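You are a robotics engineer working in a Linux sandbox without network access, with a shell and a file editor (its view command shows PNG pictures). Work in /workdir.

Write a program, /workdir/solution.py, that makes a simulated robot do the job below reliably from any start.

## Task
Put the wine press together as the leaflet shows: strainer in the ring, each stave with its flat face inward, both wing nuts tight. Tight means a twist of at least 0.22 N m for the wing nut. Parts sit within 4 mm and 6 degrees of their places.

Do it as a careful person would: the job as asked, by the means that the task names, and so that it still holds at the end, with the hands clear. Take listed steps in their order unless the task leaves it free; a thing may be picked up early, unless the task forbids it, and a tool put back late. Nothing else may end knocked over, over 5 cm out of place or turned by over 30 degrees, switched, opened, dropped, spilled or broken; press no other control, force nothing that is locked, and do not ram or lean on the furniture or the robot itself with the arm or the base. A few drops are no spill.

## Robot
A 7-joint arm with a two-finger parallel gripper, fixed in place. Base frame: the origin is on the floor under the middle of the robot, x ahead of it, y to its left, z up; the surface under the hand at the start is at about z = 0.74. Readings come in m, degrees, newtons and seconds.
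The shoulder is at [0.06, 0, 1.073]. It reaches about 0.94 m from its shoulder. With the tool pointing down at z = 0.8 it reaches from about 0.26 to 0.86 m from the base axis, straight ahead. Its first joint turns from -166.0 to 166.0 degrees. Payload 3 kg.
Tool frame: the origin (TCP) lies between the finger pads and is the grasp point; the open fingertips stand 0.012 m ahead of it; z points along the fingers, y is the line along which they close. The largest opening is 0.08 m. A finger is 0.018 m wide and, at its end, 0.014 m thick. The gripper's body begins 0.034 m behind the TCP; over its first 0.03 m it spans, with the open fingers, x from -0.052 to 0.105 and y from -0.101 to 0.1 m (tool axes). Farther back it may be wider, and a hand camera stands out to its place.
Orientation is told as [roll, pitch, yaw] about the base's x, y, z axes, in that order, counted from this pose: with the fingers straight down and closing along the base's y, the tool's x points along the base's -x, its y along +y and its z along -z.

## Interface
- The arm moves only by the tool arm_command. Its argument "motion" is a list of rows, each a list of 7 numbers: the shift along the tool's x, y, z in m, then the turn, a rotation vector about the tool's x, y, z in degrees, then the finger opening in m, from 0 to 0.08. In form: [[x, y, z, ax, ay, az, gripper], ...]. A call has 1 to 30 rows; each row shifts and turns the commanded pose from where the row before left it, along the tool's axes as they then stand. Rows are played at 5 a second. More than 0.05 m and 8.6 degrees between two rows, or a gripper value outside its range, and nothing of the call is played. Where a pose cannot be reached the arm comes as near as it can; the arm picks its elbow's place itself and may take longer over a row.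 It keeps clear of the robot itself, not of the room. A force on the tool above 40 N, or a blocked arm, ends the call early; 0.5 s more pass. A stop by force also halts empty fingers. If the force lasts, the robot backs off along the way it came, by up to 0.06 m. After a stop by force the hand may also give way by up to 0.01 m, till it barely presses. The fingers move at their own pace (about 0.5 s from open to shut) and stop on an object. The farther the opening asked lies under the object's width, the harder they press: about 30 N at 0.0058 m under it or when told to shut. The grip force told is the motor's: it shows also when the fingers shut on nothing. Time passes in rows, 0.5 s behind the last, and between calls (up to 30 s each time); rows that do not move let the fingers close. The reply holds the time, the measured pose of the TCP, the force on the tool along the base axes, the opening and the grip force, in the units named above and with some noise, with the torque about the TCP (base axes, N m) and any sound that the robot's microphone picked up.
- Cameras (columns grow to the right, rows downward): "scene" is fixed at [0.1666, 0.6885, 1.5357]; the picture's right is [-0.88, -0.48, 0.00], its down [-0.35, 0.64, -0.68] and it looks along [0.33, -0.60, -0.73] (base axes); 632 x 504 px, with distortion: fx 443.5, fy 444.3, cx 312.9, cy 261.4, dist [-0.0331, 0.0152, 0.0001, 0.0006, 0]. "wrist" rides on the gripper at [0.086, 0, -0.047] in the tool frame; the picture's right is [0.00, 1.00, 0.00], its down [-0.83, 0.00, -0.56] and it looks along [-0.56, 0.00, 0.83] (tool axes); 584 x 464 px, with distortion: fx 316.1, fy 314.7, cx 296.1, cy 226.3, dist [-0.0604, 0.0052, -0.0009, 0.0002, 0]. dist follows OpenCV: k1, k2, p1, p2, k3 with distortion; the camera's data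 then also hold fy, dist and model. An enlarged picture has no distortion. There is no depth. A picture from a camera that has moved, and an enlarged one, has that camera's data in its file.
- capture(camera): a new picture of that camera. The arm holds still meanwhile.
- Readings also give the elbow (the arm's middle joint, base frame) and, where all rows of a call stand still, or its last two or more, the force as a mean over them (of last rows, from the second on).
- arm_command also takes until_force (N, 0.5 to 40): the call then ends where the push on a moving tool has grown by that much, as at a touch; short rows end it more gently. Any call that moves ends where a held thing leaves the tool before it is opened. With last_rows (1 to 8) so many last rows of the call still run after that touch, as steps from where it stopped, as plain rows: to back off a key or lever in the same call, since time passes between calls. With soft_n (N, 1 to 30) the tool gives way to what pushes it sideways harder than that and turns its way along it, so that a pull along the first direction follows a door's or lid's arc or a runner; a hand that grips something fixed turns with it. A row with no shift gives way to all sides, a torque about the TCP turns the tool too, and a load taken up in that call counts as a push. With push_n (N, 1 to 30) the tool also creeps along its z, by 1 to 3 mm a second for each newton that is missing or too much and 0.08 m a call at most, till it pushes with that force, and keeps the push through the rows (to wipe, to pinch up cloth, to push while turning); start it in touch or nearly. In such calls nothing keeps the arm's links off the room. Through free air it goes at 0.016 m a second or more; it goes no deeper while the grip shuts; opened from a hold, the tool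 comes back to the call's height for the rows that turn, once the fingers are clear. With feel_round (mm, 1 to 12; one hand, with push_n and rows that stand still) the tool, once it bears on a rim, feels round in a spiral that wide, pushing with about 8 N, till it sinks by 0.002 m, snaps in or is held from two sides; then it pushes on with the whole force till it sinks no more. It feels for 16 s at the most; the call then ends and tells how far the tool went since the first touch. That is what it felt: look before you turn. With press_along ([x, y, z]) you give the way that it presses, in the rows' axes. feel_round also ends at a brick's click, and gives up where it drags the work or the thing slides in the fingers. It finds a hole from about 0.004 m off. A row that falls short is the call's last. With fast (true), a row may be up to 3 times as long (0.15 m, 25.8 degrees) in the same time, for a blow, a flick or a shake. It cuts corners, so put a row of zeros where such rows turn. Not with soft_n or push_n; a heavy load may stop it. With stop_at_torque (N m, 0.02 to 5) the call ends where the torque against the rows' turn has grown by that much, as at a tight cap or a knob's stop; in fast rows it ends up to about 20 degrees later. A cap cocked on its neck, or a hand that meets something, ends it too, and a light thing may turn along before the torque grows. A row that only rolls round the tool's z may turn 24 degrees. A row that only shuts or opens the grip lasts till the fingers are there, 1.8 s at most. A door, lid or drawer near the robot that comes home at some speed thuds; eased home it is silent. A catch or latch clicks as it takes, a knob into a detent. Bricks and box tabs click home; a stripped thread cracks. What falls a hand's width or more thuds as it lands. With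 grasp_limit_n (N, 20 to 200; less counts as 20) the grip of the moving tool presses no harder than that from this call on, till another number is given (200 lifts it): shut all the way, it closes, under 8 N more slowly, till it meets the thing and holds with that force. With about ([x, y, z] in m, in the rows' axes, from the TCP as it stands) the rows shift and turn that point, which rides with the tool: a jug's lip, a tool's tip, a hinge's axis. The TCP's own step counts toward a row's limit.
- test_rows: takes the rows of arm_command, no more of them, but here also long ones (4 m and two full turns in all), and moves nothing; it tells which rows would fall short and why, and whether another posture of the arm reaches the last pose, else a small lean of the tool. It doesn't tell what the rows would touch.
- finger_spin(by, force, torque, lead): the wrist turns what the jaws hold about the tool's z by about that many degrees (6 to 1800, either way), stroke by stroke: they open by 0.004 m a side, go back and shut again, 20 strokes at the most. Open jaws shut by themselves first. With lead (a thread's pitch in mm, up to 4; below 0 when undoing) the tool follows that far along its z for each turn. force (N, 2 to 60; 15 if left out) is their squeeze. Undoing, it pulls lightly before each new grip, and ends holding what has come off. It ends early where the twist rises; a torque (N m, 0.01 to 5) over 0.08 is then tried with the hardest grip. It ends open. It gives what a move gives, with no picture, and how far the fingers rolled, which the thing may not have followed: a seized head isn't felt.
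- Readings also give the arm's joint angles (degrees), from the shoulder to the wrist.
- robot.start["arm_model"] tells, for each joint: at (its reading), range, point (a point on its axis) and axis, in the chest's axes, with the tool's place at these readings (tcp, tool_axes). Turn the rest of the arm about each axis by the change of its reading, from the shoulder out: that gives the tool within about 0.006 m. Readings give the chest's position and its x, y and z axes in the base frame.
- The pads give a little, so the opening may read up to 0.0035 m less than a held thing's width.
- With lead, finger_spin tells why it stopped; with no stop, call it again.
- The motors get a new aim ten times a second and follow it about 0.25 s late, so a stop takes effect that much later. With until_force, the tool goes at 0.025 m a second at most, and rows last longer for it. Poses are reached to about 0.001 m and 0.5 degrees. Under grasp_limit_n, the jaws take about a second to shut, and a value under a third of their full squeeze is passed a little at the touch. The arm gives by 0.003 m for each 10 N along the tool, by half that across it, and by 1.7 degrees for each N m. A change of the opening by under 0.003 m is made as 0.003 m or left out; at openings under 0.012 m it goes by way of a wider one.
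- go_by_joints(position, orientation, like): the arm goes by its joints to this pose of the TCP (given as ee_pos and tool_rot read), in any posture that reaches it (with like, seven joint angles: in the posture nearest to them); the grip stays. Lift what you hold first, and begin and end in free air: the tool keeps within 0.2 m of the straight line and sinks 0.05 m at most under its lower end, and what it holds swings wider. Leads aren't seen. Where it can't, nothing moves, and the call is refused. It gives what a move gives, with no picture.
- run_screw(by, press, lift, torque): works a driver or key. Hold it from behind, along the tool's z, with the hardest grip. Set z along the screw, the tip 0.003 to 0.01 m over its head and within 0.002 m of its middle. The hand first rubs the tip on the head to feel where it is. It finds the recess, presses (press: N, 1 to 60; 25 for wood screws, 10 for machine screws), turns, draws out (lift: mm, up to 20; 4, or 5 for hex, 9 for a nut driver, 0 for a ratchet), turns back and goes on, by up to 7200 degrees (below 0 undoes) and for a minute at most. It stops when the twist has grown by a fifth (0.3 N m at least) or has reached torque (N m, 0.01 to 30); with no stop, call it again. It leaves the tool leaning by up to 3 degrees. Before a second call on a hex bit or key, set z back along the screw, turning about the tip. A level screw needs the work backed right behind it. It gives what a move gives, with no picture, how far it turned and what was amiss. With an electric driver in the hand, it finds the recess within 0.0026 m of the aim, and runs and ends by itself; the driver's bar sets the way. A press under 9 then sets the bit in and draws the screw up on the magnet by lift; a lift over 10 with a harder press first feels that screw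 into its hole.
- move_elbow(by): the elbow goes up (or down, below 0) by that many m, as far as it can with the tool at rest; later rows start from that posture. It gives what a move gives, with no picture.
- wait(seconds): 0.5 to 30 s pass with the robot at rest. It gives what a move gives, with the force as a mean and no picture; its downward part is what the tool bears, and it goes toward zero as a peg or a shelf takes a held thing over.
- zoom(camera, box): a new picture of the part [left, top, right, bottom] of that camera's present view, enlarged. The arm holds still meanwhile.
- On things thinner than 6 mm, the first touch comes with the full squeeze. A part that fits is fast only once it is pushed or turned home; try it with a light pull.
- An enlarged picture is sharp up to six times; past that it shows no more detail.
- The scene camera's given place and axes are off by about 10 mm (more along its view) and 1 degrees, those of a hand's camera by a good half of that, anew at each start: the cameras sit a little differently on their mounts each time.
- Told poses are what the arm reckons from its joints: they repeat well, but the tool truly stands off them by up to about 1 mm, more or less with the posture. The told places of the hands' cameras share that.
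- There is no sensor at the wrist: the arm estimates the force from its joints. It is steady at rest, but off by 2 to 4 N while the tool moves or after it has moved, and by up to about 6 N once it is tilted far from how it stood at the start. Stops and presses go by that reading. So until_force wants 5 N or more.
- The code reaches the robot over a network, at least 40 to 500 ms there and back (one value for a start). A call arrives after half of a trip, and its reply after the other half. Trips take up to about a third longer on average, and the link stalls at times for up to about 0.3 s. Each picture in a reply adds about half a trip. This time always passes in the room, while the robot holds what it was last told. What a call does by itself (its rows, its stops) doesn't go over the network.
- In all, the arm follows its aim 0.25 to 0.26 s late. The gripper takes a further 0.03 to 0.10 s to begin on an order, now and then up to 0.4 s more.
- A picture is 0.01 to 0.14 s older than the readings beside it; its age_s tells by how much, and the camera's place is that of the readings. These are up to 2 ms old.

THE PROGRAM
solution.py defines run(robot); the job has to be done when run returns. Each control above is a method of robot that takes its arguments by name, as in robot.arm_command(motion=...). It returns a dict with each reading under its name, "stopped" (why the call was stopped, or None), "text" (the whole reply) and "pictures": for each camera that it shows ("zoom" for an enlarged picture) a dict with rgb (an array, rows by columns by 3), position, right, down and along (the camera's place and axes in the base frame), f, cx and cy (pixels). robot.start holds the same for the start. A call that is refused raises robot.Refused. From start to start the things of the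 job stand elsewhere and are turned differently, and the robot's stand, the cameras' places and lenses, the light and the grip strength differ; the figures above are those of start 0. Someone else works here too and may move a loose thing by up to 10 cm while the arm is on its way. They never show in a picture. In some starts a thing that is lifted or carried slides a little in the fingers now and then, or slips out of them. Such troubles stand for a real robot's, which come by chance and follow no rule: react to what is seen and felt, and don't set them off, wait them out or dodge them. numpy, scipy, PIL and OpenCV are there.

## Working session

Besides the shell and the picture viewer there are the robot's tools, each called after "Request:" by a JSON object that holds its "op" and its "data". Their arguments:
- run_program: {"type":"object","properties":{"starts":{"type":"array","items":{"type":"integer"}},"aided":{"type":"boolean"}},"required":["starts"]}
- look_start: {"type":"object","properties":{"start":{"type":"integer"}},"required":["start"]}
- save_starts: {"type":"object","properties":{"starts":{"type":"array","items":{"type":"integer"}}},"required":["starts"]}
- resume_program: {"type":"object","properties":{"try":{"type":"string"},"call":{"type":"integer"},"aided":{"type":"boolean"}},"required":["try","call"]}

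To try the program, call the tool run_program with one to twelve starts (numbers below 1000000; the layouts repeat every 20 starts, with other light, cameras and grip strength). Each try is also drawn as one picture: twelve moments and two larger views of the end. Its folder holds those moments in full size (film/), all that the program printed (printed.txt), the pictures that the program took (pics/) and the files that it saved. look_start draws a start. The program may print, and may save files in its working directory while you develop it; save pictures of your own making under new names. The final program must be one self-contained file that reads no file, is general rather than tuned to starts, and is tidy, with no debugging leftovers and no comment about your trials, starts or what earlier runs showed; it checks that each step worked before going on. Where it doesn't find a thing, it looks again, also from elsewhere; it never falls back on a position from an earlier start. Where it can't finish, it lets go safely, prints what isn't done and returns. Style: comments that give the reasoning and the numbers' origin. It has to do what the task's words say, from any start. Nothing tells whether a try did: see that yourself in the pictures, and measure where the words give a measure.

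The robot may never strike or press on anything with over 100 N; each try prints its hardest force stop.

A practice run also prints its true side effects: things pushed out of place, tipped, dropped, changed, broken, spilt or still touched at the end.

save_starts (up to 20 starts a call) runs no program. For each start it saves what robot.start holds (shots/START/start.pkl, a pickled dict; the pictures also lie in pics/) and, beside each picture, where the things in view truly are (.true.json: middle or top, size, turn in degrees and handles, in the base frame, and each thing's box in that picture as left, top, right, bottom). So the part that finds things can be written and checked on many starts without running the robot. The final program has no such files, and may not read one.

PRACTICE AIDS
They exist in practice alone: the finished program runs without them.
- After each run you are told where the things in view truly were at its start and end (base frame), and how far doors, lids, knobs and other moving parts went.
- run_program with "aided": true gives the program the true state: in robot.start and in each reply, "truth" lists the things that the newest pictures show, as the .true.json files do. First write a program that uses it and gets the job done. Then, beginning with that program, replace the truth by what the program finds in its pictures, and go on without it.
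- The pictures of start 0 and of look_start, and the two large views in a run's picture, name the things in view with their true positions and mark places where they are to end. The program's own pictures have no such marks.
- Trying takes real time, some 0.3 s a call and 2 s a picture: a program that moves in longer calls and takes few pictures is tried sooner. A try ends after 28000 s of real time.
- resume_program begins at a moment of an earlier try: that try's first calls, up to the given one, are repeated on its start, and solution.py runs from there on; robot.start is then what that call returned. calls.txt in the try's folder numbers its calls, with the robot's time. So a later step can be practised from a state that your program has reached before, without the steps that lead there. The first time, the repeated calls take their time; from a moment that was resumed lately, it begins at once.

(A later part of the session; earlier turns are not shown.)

```bash
cd /workdir; cat src/a_geometry.py src/b_vision.py
```

```text
"""Assemble the wine press as its leaflet shows.

Order of the leaflet: ring into the pan, strainer into the ring, twice six staves,
hoop, crossbar, two wing nuts.

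Every part is found by its colour and outline in a picture laid flat on the table, and
then measured by fitting a model of its edges to an enlarged wrist picture.  The same
fit tells how a part hangs in the fingers and whether it sits in its place afterwards.

Lengths are in metres and angles in degrees.  Poses are 4 x 4 matrices.  The sizes of the
parts were measured in enlarged pictures, those of the hand come from the robot's data.
"""
import copy
import functools
import heapq
import itertools

import cv2
import numpy as np
from scipy.optimize import least_squares
from scipy.spatial.transform import Rotation

# ---------------------------------------------------------------------------- poses

UP = np.array([0.0, 0.0, 1.0])


def shift(x=0.0, y=0.0, z=0.0):
    T = np.eye(4)
    T[:3, 3] = x, y, z
    return T


def turn(x=0.0, y=0.0, z=0.0):
    """Rotation by a rotation vector."""
    T = np.eye(4)
    T[:3, :3] = cv2.Rodrigues(np.radians([x, y, z]))[0]
    return T


def step(d):
    """Six numbers, a shift and a rotation vector, as a pose."""
    return shift(*d[:3]) @ turn(*d[3:6])


def as_step(T):
    return np.r_[T[:3, 3], Rotation.from_matrix(T[:3, :3]).as_rotvec(degrees=True)]


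def inv(T):
    return np.linalg.inv(T)


def apply(T, points):
    return np.asarray(points) @ T[:3, :3].T + T[:3, 3]


def at(T):
    return T[:3, 3].copy()


def norm(v):
    return np.linalg.norm(v, axis=-1)


def bearing(v):
    return np.degrees(np.arctan2(v[1], v[0]))


def heading(angle):
    """The level unit vector of a bearing."""
    a = np.radians(angle)
    return np.array([np.cos(a), np.sin(a), 0 * a]).T


def yaw_of(T):
    return bearing(T[:3, 0])


def lean_of(T):
    return np.degrees(np.arccos(np.clip(T[2, 2], -1, 1)))


def wrap(angle, period=360.0):
    return (angle + period / 2) % period - period / 2


def level(position, yaw=0.0):
    return shift(*position) @ turn(z=yaw)


def swung(T, point, angle):
    """A pose turned about the vertical through a point."""
    return level(point, angle) @ shift(*-point) @ T


def hand_down(position, yaw, pitch=0.0):
    """Tool pose with the fingers down.  The camera is on the side opposite to yaw; a
    positive pitch lifts it, and at 34 degrees it looks straight down."""
    return level(position, yaw) @ turn(y=pitch) @ turn(y=180)


# --------------------------------------------------------------------------- shapes

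SKIN = 0.0002   # solids shrink by this in sight tests, so that they do not hide their own edges


def steps(a, b, spacing):
    return np.linspace(a, b, 2 + int(np.max(np.abs(b - a)) / spacing))


def line_points(a, b, spacing):
    n = max(2, int(norm(b - a) / spacing))
    share = (np.arange(n) + 1) / (n + 1)
    return np.c_[a + np.outer(share, b - a), np.tile((b - a) / norm(b - a), (n, 1))]


class Shape:
    """A profile drawn out along z.  edges says which of its edges show in pictures
    ("all", "top" or None); a shape that is not solid hides nothing."""

    def __init__(self, z0, z1, pose, edges, solid):
        self.z0, self.z1, self.edges, self.solid = z0, z1, edges, solid
        self.pose = np.eye(4) if pose is None else pose

    def heights(self):
        return {"all": (self.z0, self.z1), "top": (self.z1,)}[self.edges]

    def between_ends(self, P, D):
        """The stretch of each ray P + t D, 0 < t < 1, between the shape's two ends."""
        ends = (np.array([[self.z0 + SKIN], [self.z1 - SKIN]]) - P[:, 2]) / (D[:, 2] + 1e-12)
        return np.maximum(ends.min(0), 0), np.minimum(ends.max(0), 1)

    def distance(self, P):
        """Signed distance of points; beside corners it errs on the small side."""
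        side = self.profile_distance(P[..., :2])
        end = np.maximum(self.z0 - P[..., 2], P[..., 2] - self.z1)
        return np.hypot(np.maximum(side, 0), np.maximum(end, 0)) + np.minimum(np.maximum(side, end), 0)

    def surface(self, spacing):
        """Points all over the surface, in the axes of the part that the shape belongs to."""
        rim = self.rim(spacing)
        spans = [steps(lo, hi, spacing) for lo, hi in zip(rim.min(0), rim.max(0))]
        face = np.array(list(itertools.product(*spans)))
        face = face[self.profile_distance(face) < -0.001]
        layers = [(rim, z) for z in steps(self.z0, self.z1, spacing)] + [(face, self.z0), (face, self.z1)]
        return apply(self.pose, np.vstack([np.c_[xy, np.full(len(xy), z)] for xy, z in layers]))


class Prism(Shape):
    """Corners run anticlockwise; a solid prism has to be convex."""

    def __init__(self, corners, z0, z1, pose=None, edges="all", solid=True):
        super().__init__(z0, z1, pose, edges, solid)
        self.corners = np.array(corners, float)
        sides = np.roll(self.corners, -1, 0) - self.corners
        self.normals = sides[:, ::-1] * [1, -1] / norm(sides)[:, None]
        self.offsets = (self.normals * self.corners).sum(1)

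    def profile_distance(self, xy):
        return (xy @ self.normals.T - self.offsets).max(-1)

    def rim(self, spacing):
        return np.vstack([steps(a, b, spacing)[1:] for a, b in zip(self.corners, np.roll(self.corners, -1, 0))])

    def blocks(self, P, D):
        first, last = self.between_ends(P, D)
        rate = D[:, :2] @ self.normals.T + 1e-12
        cross = (self.offsets - SKIN - P[:, :2] @ self.normals.T) / rate
        return (np.maximum(first, np.where(rate < 0, cross, 0).max(1))
                < np.minimum(last, np.where(rate > 0, cross, 1).min(1)))

    def outline(self, eye, spacing):
        lines = []
        for a, b in zip(self.corners, np.roll(self.corners, -1, 0)):
            lines += [(np.r_[a, z], np.r_[b, z]) for z in self.heights()]
            if self.edges == "all":
                lines.append((np.r_[a, self.z0], np.r_[a, self.z1]))
        return np.vstack([line_points(a, b, spacing) for a, b in lines])


class Tube(Shape):
    def __init__(self, inner, outer, z0, z1, pose=None, edges="all", solid=True):
        super().__init__(z0, z1, pose, edges, solid)
        self.inner, self.outer = inner, outer

    def profile_distance(self, xy):
        r = norm(xy)
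        return np.maximum(r - self.outer, self.inner - r) if self.inner else r - self.outer

    def rim(self, spacing):
        angles = np.linspace(0, 360, max(8, int(2 * np.pi * self.outer / spacing)), endpoint=False)
        return self.outer * heading(angles)[:, :2]

    def blocks(self, P, D):
        first, last = self.between_ends(P, D)
        speed = (D[:, :2] ** 2).sum(1) + 1e-12
        nearest = np.clip(-(P[:, :2] * D[:, :2]).sum(1) / speed, first, last)
        r_first, r_near, r_last = (norm(P[:, :2] + t[:, None] * D[:, :2]) for t in (first, nearest, last))
        return (first < last) & (r_near < self.outer - SKIN) & (np.maximum(r_first, r_last) > self.inner + SKIN)

    def outline(self, eye, spacing):
        rows = []
        for r, z in itertools.product([r for r in (self.inner, self.outer) if r], self.heights()):
            a = np.linspace(0, 2 * np.pi, max(12, int(2 * np.pi * r / spacing)), endpoint=False)
            rows.append(np.c_[r * np.cos(a), r * np.sin(a), z + 0 * a, -np.sin(a), np.cos(a), 0 * a])
        if self.edges == "all" and norm(eye[:2]) > 1.5 * self.outer:
            for side in (-1, 1):   # the two lines where the sight grazes the mantle
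                a = np.arctan2(eye[1], eye[0]) + side * np.arccos(self.outer / norm(eye[:2]))
                xy = self.outer * np.array([np.cos(a), np.sin(a)])
                rows.append(line_points(np.r_[xy, self.z0], np.r_[xy, self.z1], spacing))
        return np.vstack(rows)


def box(x0, x1, y0, y1, z0, z1, **options):
    return Prism([(x0, y0), (x1, y0), (x1, y1), (x0, y1)], z0, z1, **options)


def place(shapes, pose):
    """A body: a list of (shape, the shape's pose)."""
    return [(shape, pose @ shape.pose) for shape in shapes]


def moved(body, T):
    return [(shape, T @ pose) for shape, pose in body]


def surface(shapes, spacing=0.007):
    """The spacing is under the width of the thinnest things that stand about: studs and handle."""
    return np.vstack([shape.surface(spacing) for shape in shapes if shape.solid])


def hidden(points, eye, body):
    out = np.zeros(len(points), bool)
    for shape, pose in body:
        if shape.solid:
            back = inv(pose)
            P = apply(back, points)
            out |= shape.blocks(P, apply(back, eye) - P)
    return out


def distance(points, body):
    return np.min([shape.distance(apply(inv(pose), points)) for shape, pose in body if shape.solid],
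                  axis=0, initial=np.inf)


# ---------------------------------------------------------------------------- parts
# A part's origin is the middle of its underside, with z up as it sits in the press.

SIDEWAYS = turn(x=90)   # for profiles drawn in x and z

# Pan: x runs through the posts, and the spout is at -y.
PAN_FLOOR, PAN_RIM, POST_X, POST_SHOULDER, STUD_TOP = 0.045, 0.0577, 0.104, 0.172, 0.196
SPOUT = (0.0, -0.095, 0.042)
PAN = [Tube(0.0818, 0.0871, 0.036, PAN_RIM, edges="top"), Tube(0, 0.085, 0.0, PAN_FLOOR, edges=None),
       box(-0.006, 0.006, -0.11, -0.085, 0.025, 0.05, edges=None)]
for half in (turn(), turn(z=180)):
    PAN += [box(0.085, 0.117, -0.0125, 0.0125, 0.036, 0.0485, pose=half, edges="top"),
            Tube(0, 0.007, 0.047, POST_SHOULDER, pose=half @ shift(POST_X)),
            Tube(0, 0.004, POST_SHOULDER - 0.001, STUD_TOP - 0.001, pose=half @ shift(POST_X), edges=None),
            Tube(0, 0.003, POST_SHOULDER, STUD_TOP, pose=half @ shift(POST_X), edges="top")]
    for corner in (half @ turn(z=45), half @ turn(z=135)):   # a foot, and a lug that centres the ring
        PAN += [box(0.06, 0.1, -0.008, 0.008, 0, 0.036, pose=corner, edges=None),
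                box(0.0695, 0.076, -0.005, 0.005, 0.04, PAN_RIM, pose=corner, edges=None)]
STUD = [Tube(0, 0.004, -0.009, -0.001), Tube(0, 0.003, -0.002, 0, edges="top")]   # from its tip down

# Ring: twelve slots, the first on x.  Of bright metal only the top face shows, since the
# sides mirror the table.
RING_IN, RING_OUT, RING_HEIGHT, SLOT_RADIUS, SLOT_FLOOR = 0.0473, 0.068, 0.02, 0.057, 0.004
SLOTS = [turn(z=30 * k) @ shift(SLOT_RADIUS, 0, SLOT_FLOOR) for k in range(12)]
RING = [Tube(RING_IN, RING_OUT, 0, RING_HEIGHT, edges="top")]
RING += [box(-0.00516, 0.00516, -0.01216, 0.01216, 0, RING_HEIGHT - SLOT_FLOOR, pose=slot, edges="top", solid=False)
         for slot in SLOTS]

KNOB_TOP = 0.032
STRAINER = [Tube(0, 0.0463, 0, 0.004, edges="top"), Tube(0, 0.0045, 0.003, 0.019, edges=None),
            Tube(0, 0.009, 0.018, KNOB_TOP, edges="top")]

# Stave: the flat face is at -x; the other face is stepped back at both ends.
STAVE_LENGTH, TENON, HOOP_STEP = 0.105, 0.0162, 0.0902
STAVE = [box(-0.005, 0.005, -0.0119, 0.0119, 0, STAVE_LENGTH, edges=None),
         box(0, 0.008, -0.0119, 0.0119, TENON, HOOP_STEP, edges=None),
         Prism([(-0.005, 0), (0.005, 0), (0.005, TENON), (0.008, TENON), (0.008, HOOP_STEP), (0.005, HOOP_STEP),
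                (0.005, STAVE_LENGTH), (-0.005, STAVE_LENGTH)], -0.0119, 0.0119, pose=SIDEWAYS, solid=False)]

RACK_TOP = 0.0217
RACK_HOLES = [shift(0.052 * (i - 1), 0.056 * (j - 1.5), 0.006) for i in range(3) for j in range(4)]
RACK = [box(-0.072, 0.072, -0.1092, 0.1092, 0, RACK_TOP)]
RACK += [box(-0.0055, 0.0055, -0.0125, 0.0125, 0, RACK_TOP - 0.006, pose=hole, edges="top", solid=False)
         for hole in RACK_HOLES]

# Hoop: its inner edges are chamfered.
HOOP_IN, HOOP_OUT, HOOP_HEIGHT = 0.0635, 0.0684, 0.018
HOOP = [Tube(0.0647, HOOP_OUT, 0, HOOP_HEIGHT), Tube(HOOP_IN, 0.066, 0.002, HOOP_HEIGHT - 0.002, edges=None)]

# Crossbar with its pressing plate, spindle and handle; the bar and the handle run along x.
BAR_BOTTOM, BAR_TOP, HANDLE_HEIGHT = 0.032, 0.046, 0.118
ALONG_HANDLE = shift(z=HANDLE_HEIGHT) @ turn(y=90)
CROSSBAR = [box(-0.118, 0.118, -0.015, 0.015, BAR_BOTTOM, BAR_TOP), Tube(0, 0.049, 0, 0.011, edges="top"),
            Tube(0, 0.012, 0.01, 0.058, edges=None), Tube(0, 0.006, 0.05, 0.11, edges=None),
            Tube(0, 0.01, 0.106, 0.126, edges="top"), Tube(0, 0.004, -0.05, 0.05, pose=ALONG_HANDLE, edges=None),
            Tube(0, 0.007, 0.047, 0.065, pose=ALONG_HANDLE), Tube(0, 0.007, -0.065, -0.047, pose=ALONG_HANDLE)]
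CROSSBAR += [Tube(0, 0.0048, 0, BAR_TOP, pose=shift(x), edges="top", solid=False) for x in (-POST_X, POST_X)]

# Wing nut: the wings lie in x and z.  Their outer edges are parallel, which makes a grip.
HUB_RADIUS, HUB_HEIGHT, WING_REACH, WING_MIDDLE, WING_HALF = 0.0096, 0.012, 0.0228, 0.018, 0.0022
WING = [(0.008, 0.002), (0.0139, 0.004), (0.0229, 0.0142), (0.0227, 0.0216), (0.019, 0.0249), (0.012, 0.0219),
        (0.008, 0.012)]
NUT = [Tube(0.004, HUB_RADIUS, 0, HUB_HEIGHT)]
NUT += [Prism(WING, -WING_HALF, WING_HALF, pose=half @ SIDEWAYS) for half in (turn(), turn(z=180))]

# The leaflet's stands, 0.415 m wide and 0.265 m tall, with x running back from the foot.  The printed
# side leans back by 0.14 m, the blank side by 0.04 m; each gets 15 mm of margin.
STAND_FOOT = [box(0, 0.12, -0.2075, 0.2075, 0, 0.01)]
BEHIND_FOOT = [box(0.12, 1, -1, 1, 0, 0.01)]
STANDS = {printed: [Prism([(-0.015, 0), (0.2, 0), (0.2, 0.28), (setback - 0.015, 0.28)], -0.222, 0.222, pose=SIDEWAYS)]
          for printed, setback in ((True, 0.14), (False, 0.04))}

FINGERTIP = 0.012   # ahead of the TCP


def hand_shapes(opening):
    """The hand in tool axes: fingers, body, the housing at -x, the camera, the wrist."""
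    shapes = []
    for half in (turn(), turn(z=180)):
        shapes += [box(-0.009, 0.009, opening / 2, opening / 2 + 0.014, -0.008, FINGERTIP, pose=half),
                   box(-0.011, 0.011, opening / 2 + 0.006, opening / 2 + 0.028, -0.036, -0.007, pose=half)]
    return shapes + [box(-0.0175, 0.0175, -0.101, 0.101, -0.055, -0.034),
                     box(-0.028, 0.028, -0.101, 0.101, -0.105, -0.055),
                     box(-0.052, -0.02, -0.025, 0.025, -0.1, -0.045),
                     box(0.07, 0.105, -0.02, 0.02, -0.07, -0.034), box(0.02, 0.08, -0.008, 0.008, -0.09, -0.055),
                     Tube(0, 0.05, -0.26, -0.1)]


@functools.cache
def hand_points(opening):
    shapes = hand_shapes(opening)
    return np.vstack([surface(shapes[:-1]), surface(shapes[-1:], 0.015)])


# --------------------------------------------------------------------------- vision

class Picture:
    """A picture with its camera's pose.  correction is what the calibration found wrong
    with the told pose, as a step in the camera's own axes."""

    def __init__(self, data, correction=(0,) * 6):
        u, _, v = np.linalg.svd(np.column_stack([data["right"], data["down"], data["along"]]))
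        self.told = shift(*data["position"])
        self.told[:3, :3] = u @ v
        self.focal = np.array([data["f"], data.get("fy", data["f"])])
        self.centre = np.array([data["cx"], data["cy"]])
        self.dist = data.get("dist")
        self.size = np.array(data["rgb"].shape[1::-1])
        # Logarithms make steps of colour independent of the exposure; 16 keeps the grain
        # of dark places down.
        self.log = np.log(cv2.GaussianBlur(data["rgb"].astype(np.float32), (0, 0), 0.7) + 16)
        self.screen = []   # the hand, where it stands before the lens
        self.correct(correction)

    def correct(self, correction):
        self.pose = self.told @ step(correction)
        self.eye = at(self.pose)

    def project(self, points):
        X = (np.asarray(points) - self.eye) @ self.pose[:3, :3]
        x = X[..., :2] / np.maximum(X[..., 2:], 1e-3)
        if self.dist is not None:
            k1, k2, p1, p2, _ = self.dist
            u, v = x[..., :1], x[..., 1:]
            r = np.minimum(u * u + v * v, 2.0)   # the polynomial is void outside the picture
            x = x * (1 + k1 * r + k2 * r * r) + np.concatenate(
                [2 * p1 * u * v + p2 * (r + 2 * u * u), p1 * (r + 2 * v * v) + 2 * p2 * u * v], -1).clip(-0.01, 0.01)
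        return x * self.focal + self.centre

    def inside(self, pixels, margin=2):
        return np.all((pixels > margin) & (pixels < self.size - 1 - margin), axis=-1)

    def sample(self, pixels):
        grid = np.clip(pixels, -10, 5000).astype(np.float32)
        return cv2.remap(self.log, grid[..., 0], grid[..., 1], cv2.INTER_LINEAR, borderMode=cv2.BORDER_REPLICATE)

    def pixel_size(self, point):
        return norm(point - self.eye) / self.focal[0]


def chroma(log):
    """Red over green and green over blue."""
    return np.stack([log[..., 0] - log[..., 1], log[..., 1] - log[..., 2]], -1)


def material(name, tint):
    """How much a chroma, counted from the table's, is that of a material (0 to 1).  The red
    paint lies near (0.7, -0.1), oak and the rack near (0.1, 0.25), and the grey of steel and
    card near (-0.17, -0.05)."""
    red, yellow = tint[..., 0], tint[..., 1]
    if name == "red":
        return np.clip((red - yellow - 0.15) / 0.2, 0, 1)
    if name == "wood":
        return np.clip((yellow - 0.1) / 0.12, 0, 1) * np.clip((0.5 - red) / 0.15, 0, 1)
    return np.clip((-red - 0.04) / 0.07, 0, 1) * np.clip((0.16 - yellow) / 0.08, 0, 1)


def flat_view(picture, centre, reach, cell):
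    """The colours on a level square round centre, where it is seen, and the cells' places."""
    span = np.arange(-int(reach / cell), int(reach / cell) + 1) * cell
    points = np.stack([*np.meshgrid(span, span), np.zeros((len(span),) * 2)], -1) + centre
    pixels = picture.project(points)
    seen = picture.inside(pixels)
    if picture.screen:
        seen[seen] = ~hidden(points[seen], picture.eye, picture.screen)
    return picture.sample(pixels), seen, points


class Stencil:
    """What a thing looks like from above: its material inside its section at some height, and
    none in a band round that.  period is the turn after which the section repeats, and within
    the body blind it may look like anything."""

    def __init__(self, body, height, colour, period, blind=(), cell=0.003):
        self.height, self.colour = height, colour
        size = max(norm(apply(pose @ inv(shape.pose), shape.surface(0.01))[:, :2]).max() for shape, pose in body)
        self.cell = min(cell, size / 16)
        self.reach = size + 5 * self.cell
        self.yaws = np.arange(0, period, np.degrees(2.5 * self.cell / size)) if period else [0.0]
        span = np.arange(-int(self.reach / self.cell), int(self.reach / self.cell) + 1) * self.cell
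        grid = np.stack([*np.meshgrid(span, span), np.full((len(span),) * 2, height)], -1)
        self.kernels = []
        for yaw in self.yaws:
            turned = apply(turn(z=-yaw), grid)
            d = np.where(distance(turned, blind) < 0, np.inf, distance(turned, body)) / self.cell
            inner, band = d < 0, (d > 2) & (d < 5)
            self.kernels.append((inner / inner.sum() - band / band.sum()).astype(np.float32))

    def matches(self, picture, table_chroma, centre, radius, count=3):
        """The best (score, pose) within radius of a point of the table; 1 is a perfect score."""
        colours, seen, points = flat_view(picture, centre + UP * self.height, radius + self.reach, self.cell)
        # What is out of sight speaks neither for nor against a match.
        found = np.where(seen, material(self.colour, chroma(colours) - table_chroma), 0.3).astype(np.float32)
        scores = np.array([cv2.filter2D(found, -1, kernel) for kernel in self.kernels])
        best, which = scores.max(0), scores.argmax(0)
        best[norm(points[..., :2] - centre[:2]) > radius] = -1
        out = []
        for _ in range(count):
            index = np.unravel_index(best.argmax(), best.shape)
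            out.append((float(best[index]), level([*points[index][:2], centre[2]], self.yaws[which[index]])))
            best[norm(points - points[index]) < 0.7 * self.reach] = -1
        return out


FAINTEST_EDGE = 0.04   # change of log colour per pixel; the grain of the wood stays under it
FEWEST_POINTS = 12     # of an outline; fewer would fit anywhere


def contrast(change):
    """The size of a step of log colour.  Shadows change all channels alike, so chroma counts extra."""
    return np.hypot(norm(change), 2 * norm(chroma(change)))


class Edges:
    """The edges of a body that a picture should show: points, and their normals in the picture."""

    def __init__(self, picture, body, others=()):
        self.picture = picture
        spacing = 7 * picture.pixel_size(at(body[0][1]))
        rows = []
        for shape, pose in body:
            if shape.edges:
                local = shape.outline(apply(inv(pose), picture.eye), spacing)
                rows.append(np.c_[apply(pose, local[:, :3]), local[:, 3:] @ pose[:3, :3].T])
        points, tangents = np.hsplit(np.vstack(rows), 2)
        pixels = picture.project(points)
        along = picture.project(points + 1e-4 * tangents) - pixels
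        # An edge that points at the camera shows too little of itself.
        keep = picture.inside(pixels, 4) & (norm(along) > 0.25e-4 / picture.pixel_size(points))
        keep[keep] = ~hidden(points[keep], picture.eye, [*body, *others, *picture.screen])
        self.points, self.pixels = points[keep], pixels[keep]
        self.along = along[keep] / norm(along[keep])[:, None]
        self.normals = self.along[:, ::-1] * [1, -1]

    def strengths(self, reach):
        """Offsets along the normals, in half pixels, and the step of colour at each."""
        offsets = np.arange(-2 * int(reach) - 3, 2 * int(reach) + 4) / 2
        across = self.pixels[:, None] + offsets[:, None] * self.normals[:, None]
        colours = sum(self.picture.sample(across + k * self.along[:, None]) for k in (-2, 0, 2)) / 3
        return offsets[1:-1], contrast(colours[:, 2:] - colours[:, :-2])

    def nearest(self, reach):
        """The offset of the clearest step near each point, and whether there is one."""
        offsets, g = self.strengths(reach)
        peak = (g[:, 1:-1] >= g[:, :-2]) & (g[:, 1:-1] >= g[:, 2:])
        i = np.argmax(np.sqrt(g[:, 1:-1]) * peak * np.exp(-0.5 * (offsets[1:-1] / reach) ** 2), 1) + 1
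        k = np.arange(len(g))
        before, top, after = g[k, i - 1], g[k, i], g[k, i + 1]
        fine = np.clip((before - after) / (before - 2 * top + after - 1e-9), -1, 1) / 4
        return offsets[i] + fine, peak[k, i - 1] & (top > FAINTEST_EDGE)

    def borne_out(self):
        """For each point, whether the picture shows a step within 0.35 mm or a pixel of it."""
        limit = max(1.0, 0.00035 / self.picture.pixel_size(self.points[0]))
        offsets, found = self.nearest(2.5 * limit)
        return found & (np.abs(offsets) < limit)

    def slopes(self, frame, spread):
        """How far the points move along their normals for a hundredth of each spread, per spread."""
        columns = []
        for d in np.diag(spread)[spread > 0]:
            there = self.picture.project(apply(frame @ step(d / 100) @ inv(frame), self.points))
            columns.append(100 * ((there - self.pixels) * self.normals).sum(1))
        return np.column_stack(columns)


def best_guess(views, frame, spread, width):
    """Try a cloud of motions, narrowed round the best again and again, and return the one that
    lays most points of the views' edges on steps of colour."""
    slopes = np.vstack([edges.slopes(frame, spread) for edges in views])
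    reach = min(60.0, 2 * width * np.percentile(norm(slopes), 90) + 3)
    offsets, g = zip(*(edges.strengths(reach) for edges in views))
    offsets, g = offsets[0], np.vstack(g)
    g = (g / (g + 2 * FAINTEST_EDGE)).astype(np.float32)
    random = np.random.default_rng(0)
    dof, rows = slopes.shape[1], np.arange(len(g))
    parents = np.zeros((1, dof))
    while True:
        blur = 0.2 * width * np.median(norm(slopes))
        cloud = parents[random.integers(len(parents), size=1200)] + width * random.normal(size=(1200, dof))
        cloud = np.vstack([parents, cloud])
        wide = cv2.dilate(g, np.ones((1, 2 * int(blur) + 1)))
        wide = cv2.GaussianBlur(wide, (0, 1), max(blur, 0.5), sigmaY=0.01)
        index = np.clip(np.rint(2 * (cloud @ slopes.T - offsets[0])), 0, len(offsets) - 1).astype(int)
        score = wide[rows, index].mean(1) - 0.002 * (cloud ** 2).sum(1)
        parents = cloud[np.argsort(-score)[:20]]
        if blur < 0.4:
            return parents[0]
        width *= 0.4


def fit(pictures, body, frame, spread, others=()):
    """The motion that lays a body's edges on the pictures, and the agreement then: the share of
    its visible edges that they show.

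    spread says how far the body may be off: a shift and a turn in the axes of frame, with
    zeros for what is known."""
    spread = np.array(spread, float)
    total = np.zeros(np.count_nonzero(spread))

    def motion():
        d = np.zeros(6)
        d[spread > 0] = total * spread[spread > 0]
        return frame @ step(d) @ inv(frame)

    def views():
        seen = [Edges(picture, moved(body, motion()), others) for picture in pictures]
        return [edges for edges in seen if len(edges.points) >= FEWEST_POINTS]

    for width in (1.0, 0.3):
        if seen := views():
            total = total + best_guess(seen, frame, spread, width)
    for reach in (3.0, 2.0, 1.5):
        if not (seen := views()):
            return np.eye(4), 0.0
        offsets, found = np.hstack([edges.nearest(reach) for edges in seen])
        slopes = np.vstack([edges.slopes(frame, spread) for edges in seen])[found > 0]
        offsets, change = offsets[found > 0], np.zeros(len(total))
        for _ in range(5):   # least squares that gives little weight to far points
            weighted = slopes.T / (1 + (3 * (offsets - slopes @ change) / reach) ** 2)
            change = np.linalg.solve(weighted @ slopes + 2 * np.eye(len(total)), weighted @ offsets - 2 * total)
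        total = total + change
    borne = [edges.borne_out() for edges in views()]
    return motion(), float(np.concatenate(borne).mean()) if borne else 0.0


def solve_camera(pictures, shapes, poses, height):
    """The camera's correction and the pose of a level thing, from pictures of it in which it seemed
    to have the given poses.  height is what is told of the table."""
    marks = []
    for picture, pose in zip(pictures, poses):
        edges = Edges(picture, place(shapes, pose))
        offsets, found = edges.nearest(2)
        pixels = edges.pixels + offsets[:, None] * edges.normals
        marks.append((apply(inv(pose), edges.points[found]), pixels[found], edges.normals[found]))
    guess = level([*at(poses[0])[:2], height], yaw_of(poses[0]))
    # Likely sizes: the mount's error as the robot's data give it, the thing's pose, and what
    # the arm's own reckoning is off by in each view.
    scale = np.r_[[0.005] * 3, [0.7] * 3, 0.01, 0.01, 0.002, 0, 0, 5, [0.0004] * 3 * len(pictures)]

    def misses(x):
        values, out = x * scale, [x]
        for picture, (points, pixels, normals), wander in zip(pictures, marks, values[12:].reshape(-1, 3)):
            picture.correct(values[:6])
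            there = picture.project(apply(guess @ step(values[6:12]), points) + wander)
            out.append(np.arctan(((there - pixels) * normals).sum(1)))
        return np.concatenate(out)

    best = least_squares(misses, np.zeros(len(scale))).x * scale
    return best[:6], guess @ step(best[6:12]), np.abs(best[12:]).max()
```

```bash
cd /workdir; cat src/c_arm.py
```

```text
# ------------------------------------------------------------------------------ arm

class Trouble(Exception):
    """A step did not work out."""


class Stuck(Trouble):
    """There is no way to do a step as things lie."""


ROW_SHIFT, ROW_TURN = 0.045, 8.0   # a little under what a row may do
SHOULDER = np.array([0.06, 0.0, 1.073])
WRIST, WRIST_OFFSET = 0.207, 0.088   # of the last joint: behind the TCP, and off the forearm's end
STRETCH = 0.215, 0.714   # from the shoulder to the forearm's end, with the elbow folded and straight
LANDING = 0.003   # the arm ignores the last millimetre of an aim, unless a longer row leads there


def between(A, B, share):
    T = A @ turn(*(share * as_step(inv(A) @ B)[3:]))
    T[:3, 3] = at(A) + share * (at(B) - at(A))
    return T


def line(A, B, pace=ROW_SHIFT):
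    """Poses from A to B, one for each row."""
    d = as_step(inv(A) @ B)
    n = int(np.ceil(max(norm(d[:3]) / pace, norm(d[3:]) / ROW_TURN, 1)))
    return [between(A, B, (i + 1) / n) for i in range(n)]


def polar(T):
    """Bearing, radius and height of a tool pose from the shoulder, then its yaw and its lean as
    counted from that bearing.  The last joint allows yaws from -119 to 209 degrees."""
    d, ahead, back = at(T) - SHOULDER, -T[:3, 0], -T[:3, 2]
    way = bearing(d)
    yaw = bearing(ahead - (back + UP) * ahead[2] / (1 + back[2]))   # with the lean taken out
    lean = np.degrees(np.arccos(min(back[2], 1))) * heading(bearing(back) + 90 - way)
    return np.array([way, np.hypot(d[0], d[1]), d[2], wrap(yaw - way - 45) + 45, lean[0], lean[1]])


def from_polar(p):
    return level(SHOULDER, p[0]) @ shift(p[1], 0, p[2]) @ turn(p[4], p[5]) @ turn(z=p[3]) @ turn(y=180)


def arc(A, B):
    """Poses from A to B round the robot's base, which is the way the joints like to go."""
    a, b = polar(A), polar(B)
    for n in itertools.count(1):
        poses = [from_polar(a + (b - a) * i / n) for i in range(n + 1)]
        if all(len(line(*pair)) == 1 for pair in zip(poses, poses[1:])):
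            return poses[1:]


def stretch(tool):
    x, y, z = (at(tool) - SHOULDER) @ tool[:3, :3]
    return np.hypot(np.hypot(x, y) - WRIST_OFFSET, z - WRIST)


def strain(tool):
    """A cost for leaning and for coming near the ends of the arm's range; beyond them it is infinite."""
    length, (*_, yaw, lean_x, lean_y) = stretch(tool), polar(tool)
    slack = min((length - STRETCH[0]) / 0.06, (STRETCH[1] - length) / 0.03, (165 - abs(yaw - 45)) / 25)
    return 10 * max(0, 1 - slack) ** 2 + 0.1 * np.hypot(lean_x, lean_y) if slack > 0 else np.inf


def turning(A, B):
    """About how many degrees the tool turns on the way from A to B."""
    return norm((polar(A) - polar(B))[3:])


def raised(tool, height):
    """The pose at another height, drawn toward the shoulder where the arm would not reach it."""
    tool = shift(z=height - tool[2, 3]) @ tool
    while stretch(tool) > STRETCH[1]:
        tool = shift(*-0.002 * heading(polar(tool)[0])) @ tool
    return tool


def drawn_in(tool, radius):
    """The pose with the same turn and height, no farther out than a radius."""
    way, out, *_ = polar(tool)
    return shift(*min(0, radius - out) * heading(way)) @ tool


class Arm:
    """Moves the tool by poses of the base frame, and takes wrist pictures."""

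    def __init__(self, robot):
        self.robot = robot
        self.bias = np.zeros(3)          # from the told tool to the frame of the wrist pictures
        self.correction = np.zeros(6)
        self.opening = 0.08
        self.note(robot.start)
        self.aim = self.pose             # the commanded pose, which the rows count from
        self.mount = inv(self.pose) @ Picture(robot.start["pictures"]["wrist"]).told
        self.lens = Picture(robot.start["pictures"]["wrist"])

    def note(self, reply):
        self.reply = reply
        self.pose = shift(*(np.array(reply["ee_pos"]) + self.bias))
        self.pose[:3, :3] = Rotation.from_euler("xyz", reply["tool_rot"], degrees=True).as_matrix()
        self.pose = self.pose @ turn(y=180)
        self.width = reply["gripper_width"]
        self.force = np.array(reply["contact_force"])

    def rows(self, poses):
        return [[*map(float, as_step(inv(A) @ B)), float(self.opening)] for A, B in zip([self.aim, *poses], poses)]

    def play(self, poses, **options):
        """Go through the poses; False if the call was stopped on the way."""
        for first in range(0, len(poses), 30):
            part = poses[first:first + 30]
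            self.note(self.robot.arm_command(motion=self.rows(part), **options))
            miss = as_step(inv(part[-1]) @ self.pose)
            if self.reply["stopped"] or norm(miss[:3]) > 0.008 or norm(miss[3:]) > 3:
                self.aim = self.pose
                return False
            self.aim = part[-1]
        return True

    def reaches(self, poses):
        few = poses[::-1][::1 + len(poses) // 30][::-1]
        try:
            return "would fall short" not in self.robot.test_rows(motion=self.rows(few))
        except self.robot.Refused:
            return False

    def follow(self, poses, must=True):
        """Go through free air.  False if that is out of reach, unless it must not be."""
        poses = [self.aim, *poses]
        last = norm(at(poses[-1]) - at(poses[-2]))
        if last > 2 * LANDING:
            poses.insert(-1, between(poses[-2], poses[-1], 1 - LANDING / last))
        arrived = self.play(poses[1:])
        if not arrived and (must or self.reply["stopped"]):
            raise Trouble(f"the arm did not get to its aim ({self.reply['stopped'] or 'out of reach'})")
        # Rounding in the rows adds up, and a load makes the arm sag; half of what is seen
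        # of both is taken into the aim, the other half being noise.
        self.aim = between(self.aim, self.pose, 0.5)
        return arrived

    def go(self, *poses, pace=ROW_SHIFT):
        self.follow([p for A, B in zip([self.aim, *poses], poses) for p in line(A, B, pace)])

    def feel(self, pose, force=6.0):
        """Go slowly toward a pose; True if the tool met something on the way.  The force reading
        wanders by a few newtons, so a touch counts only if it comes again at once."""
        while True:
            start = at(self.aim)
            way = line(self.aim, pose, LANDING if norm(at(pose) - start) < 0.03 else 0.005)
            if self.play(way, until_force=force):
                return False
            if norm(at(pose) - start) - norm(at(pose) - at(self.pose)) < 0.0012:
                return True

    def grip(self, opening, limit=200):
        self.opening = opening
        self.play([self.aim], grasp_limit_n=limit)
        # A thing that shifts between the closing fingers ends the call early.
        any(self.play([self.aim, self.aim]) for _ in range(3))

    def rest(self):
        """Let the arm settle: a picture may be older than the readings by a seventh of a second."""
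        self.play([self.aim, self.aim])

    def is_twisted(self):
        """The arm picks its elbow's place itself, and in time it wanders to the side, toward the
        things on the table and the ends of the joints."""
        joints, wrist = self.reply["joint angles"], apply(self.pose, [0, 0, -WRIST]) - SHOULDER
        sideways = (np.array(self.reply["elbow"]) - SHOULDER) @ heading(bearing(wrist) + 90)
        return abs(sideways) > 0.1 or max(abs(joints[0] - bearing(wrist)), abs(joints[2])) > 45

    def untwist(self, goal):
        """Go to a pose by the joints, with the elbow up.  The tool may sink by 0.05 m on the way."""
        way, _, _, yaw, *_ = polar(goal)
        orientation = Rotation.from_matrix((goal @ turn(y=180))[:3, :3]).as_euler("xyz", degrees=True)
        self.note(self.robot.go_by_joints(position=(at(goal) - self.bias).tolist(), orientation=orientation.tolist(),
                                          like=[float(way), 0, 0, 110, 0, 70, float(-yaw)]))
        self.aim = self.pose

    def match_frames(self, pictures):
        """The told places of tool and camera differ by the mount, which turns with the tool, and
        by a millimetre or so that does not.  Pictures at several turns tell the two apart."""
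        turns = np.vstack([np.c_[np.eye(3), picture.tool[:3, :3]] for picture in pictures])
        gaps = np.concatenate([at(picture.told) - at(picture.tool) for picture in pictures])
        bias, self.mount[:3, 3] = np.split(np.linalg.lstsq(turns, gaps)[0], 2)
        self.bias = self.bias + bias
        self.pose, self.aim = shift(*bias) @ self.pose, shift(*bias) @ self.aim

    def view(self, target, yaw, pitch, height, sight=(0, 0, 1)):
        """The tool pose at some height that has a point on a line of sight, given in the camera's axes."""
        eye = hand_down([0, 0, height], yaw, pitch) @ self.mount
        ray = eye[:3, :3] @ sight
        seen = at(eye) + ray * (target[2] - eye[2, 3]) / min(ray[2], -0.1)
        return hand_down(target - seen + UP * height, yaw, pitch)

    def picture(self, points=None):
        """A wrist picture, enlarged so that it just shows the points."""
        if points is None:
            data = self.robot.capture(camera="wrist")["pictures"]["wrist"]
        else:
            self.lens.told = self.pose @ self.mount
            self.lens.correct(self.correction)
            pixels, size = self.lens.project(points).clip(0, self.lens.size), self.lens.size
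            # Past six times an enlargement shows no more detail.
            half = size / 2 * np.clip((np.ptp(pixels, axis=0) / size).max(), 1 / 6, 0.98)
            middle = np.clip((pixels.min(0) + pixels.max(0)) / 2, half, size - half)
            data = self.robot.zoom(camera="wrist", box=[int(v) for v in (*(middle - half), *(middle + half))])
            data = data["pictures"]["zoom"]
        picture = Picture(data, self.correction)
        picture.tool = self.pose
        picture.screen = place(hand_shapes(self.width)[:4], self.pose)
        return picture
```

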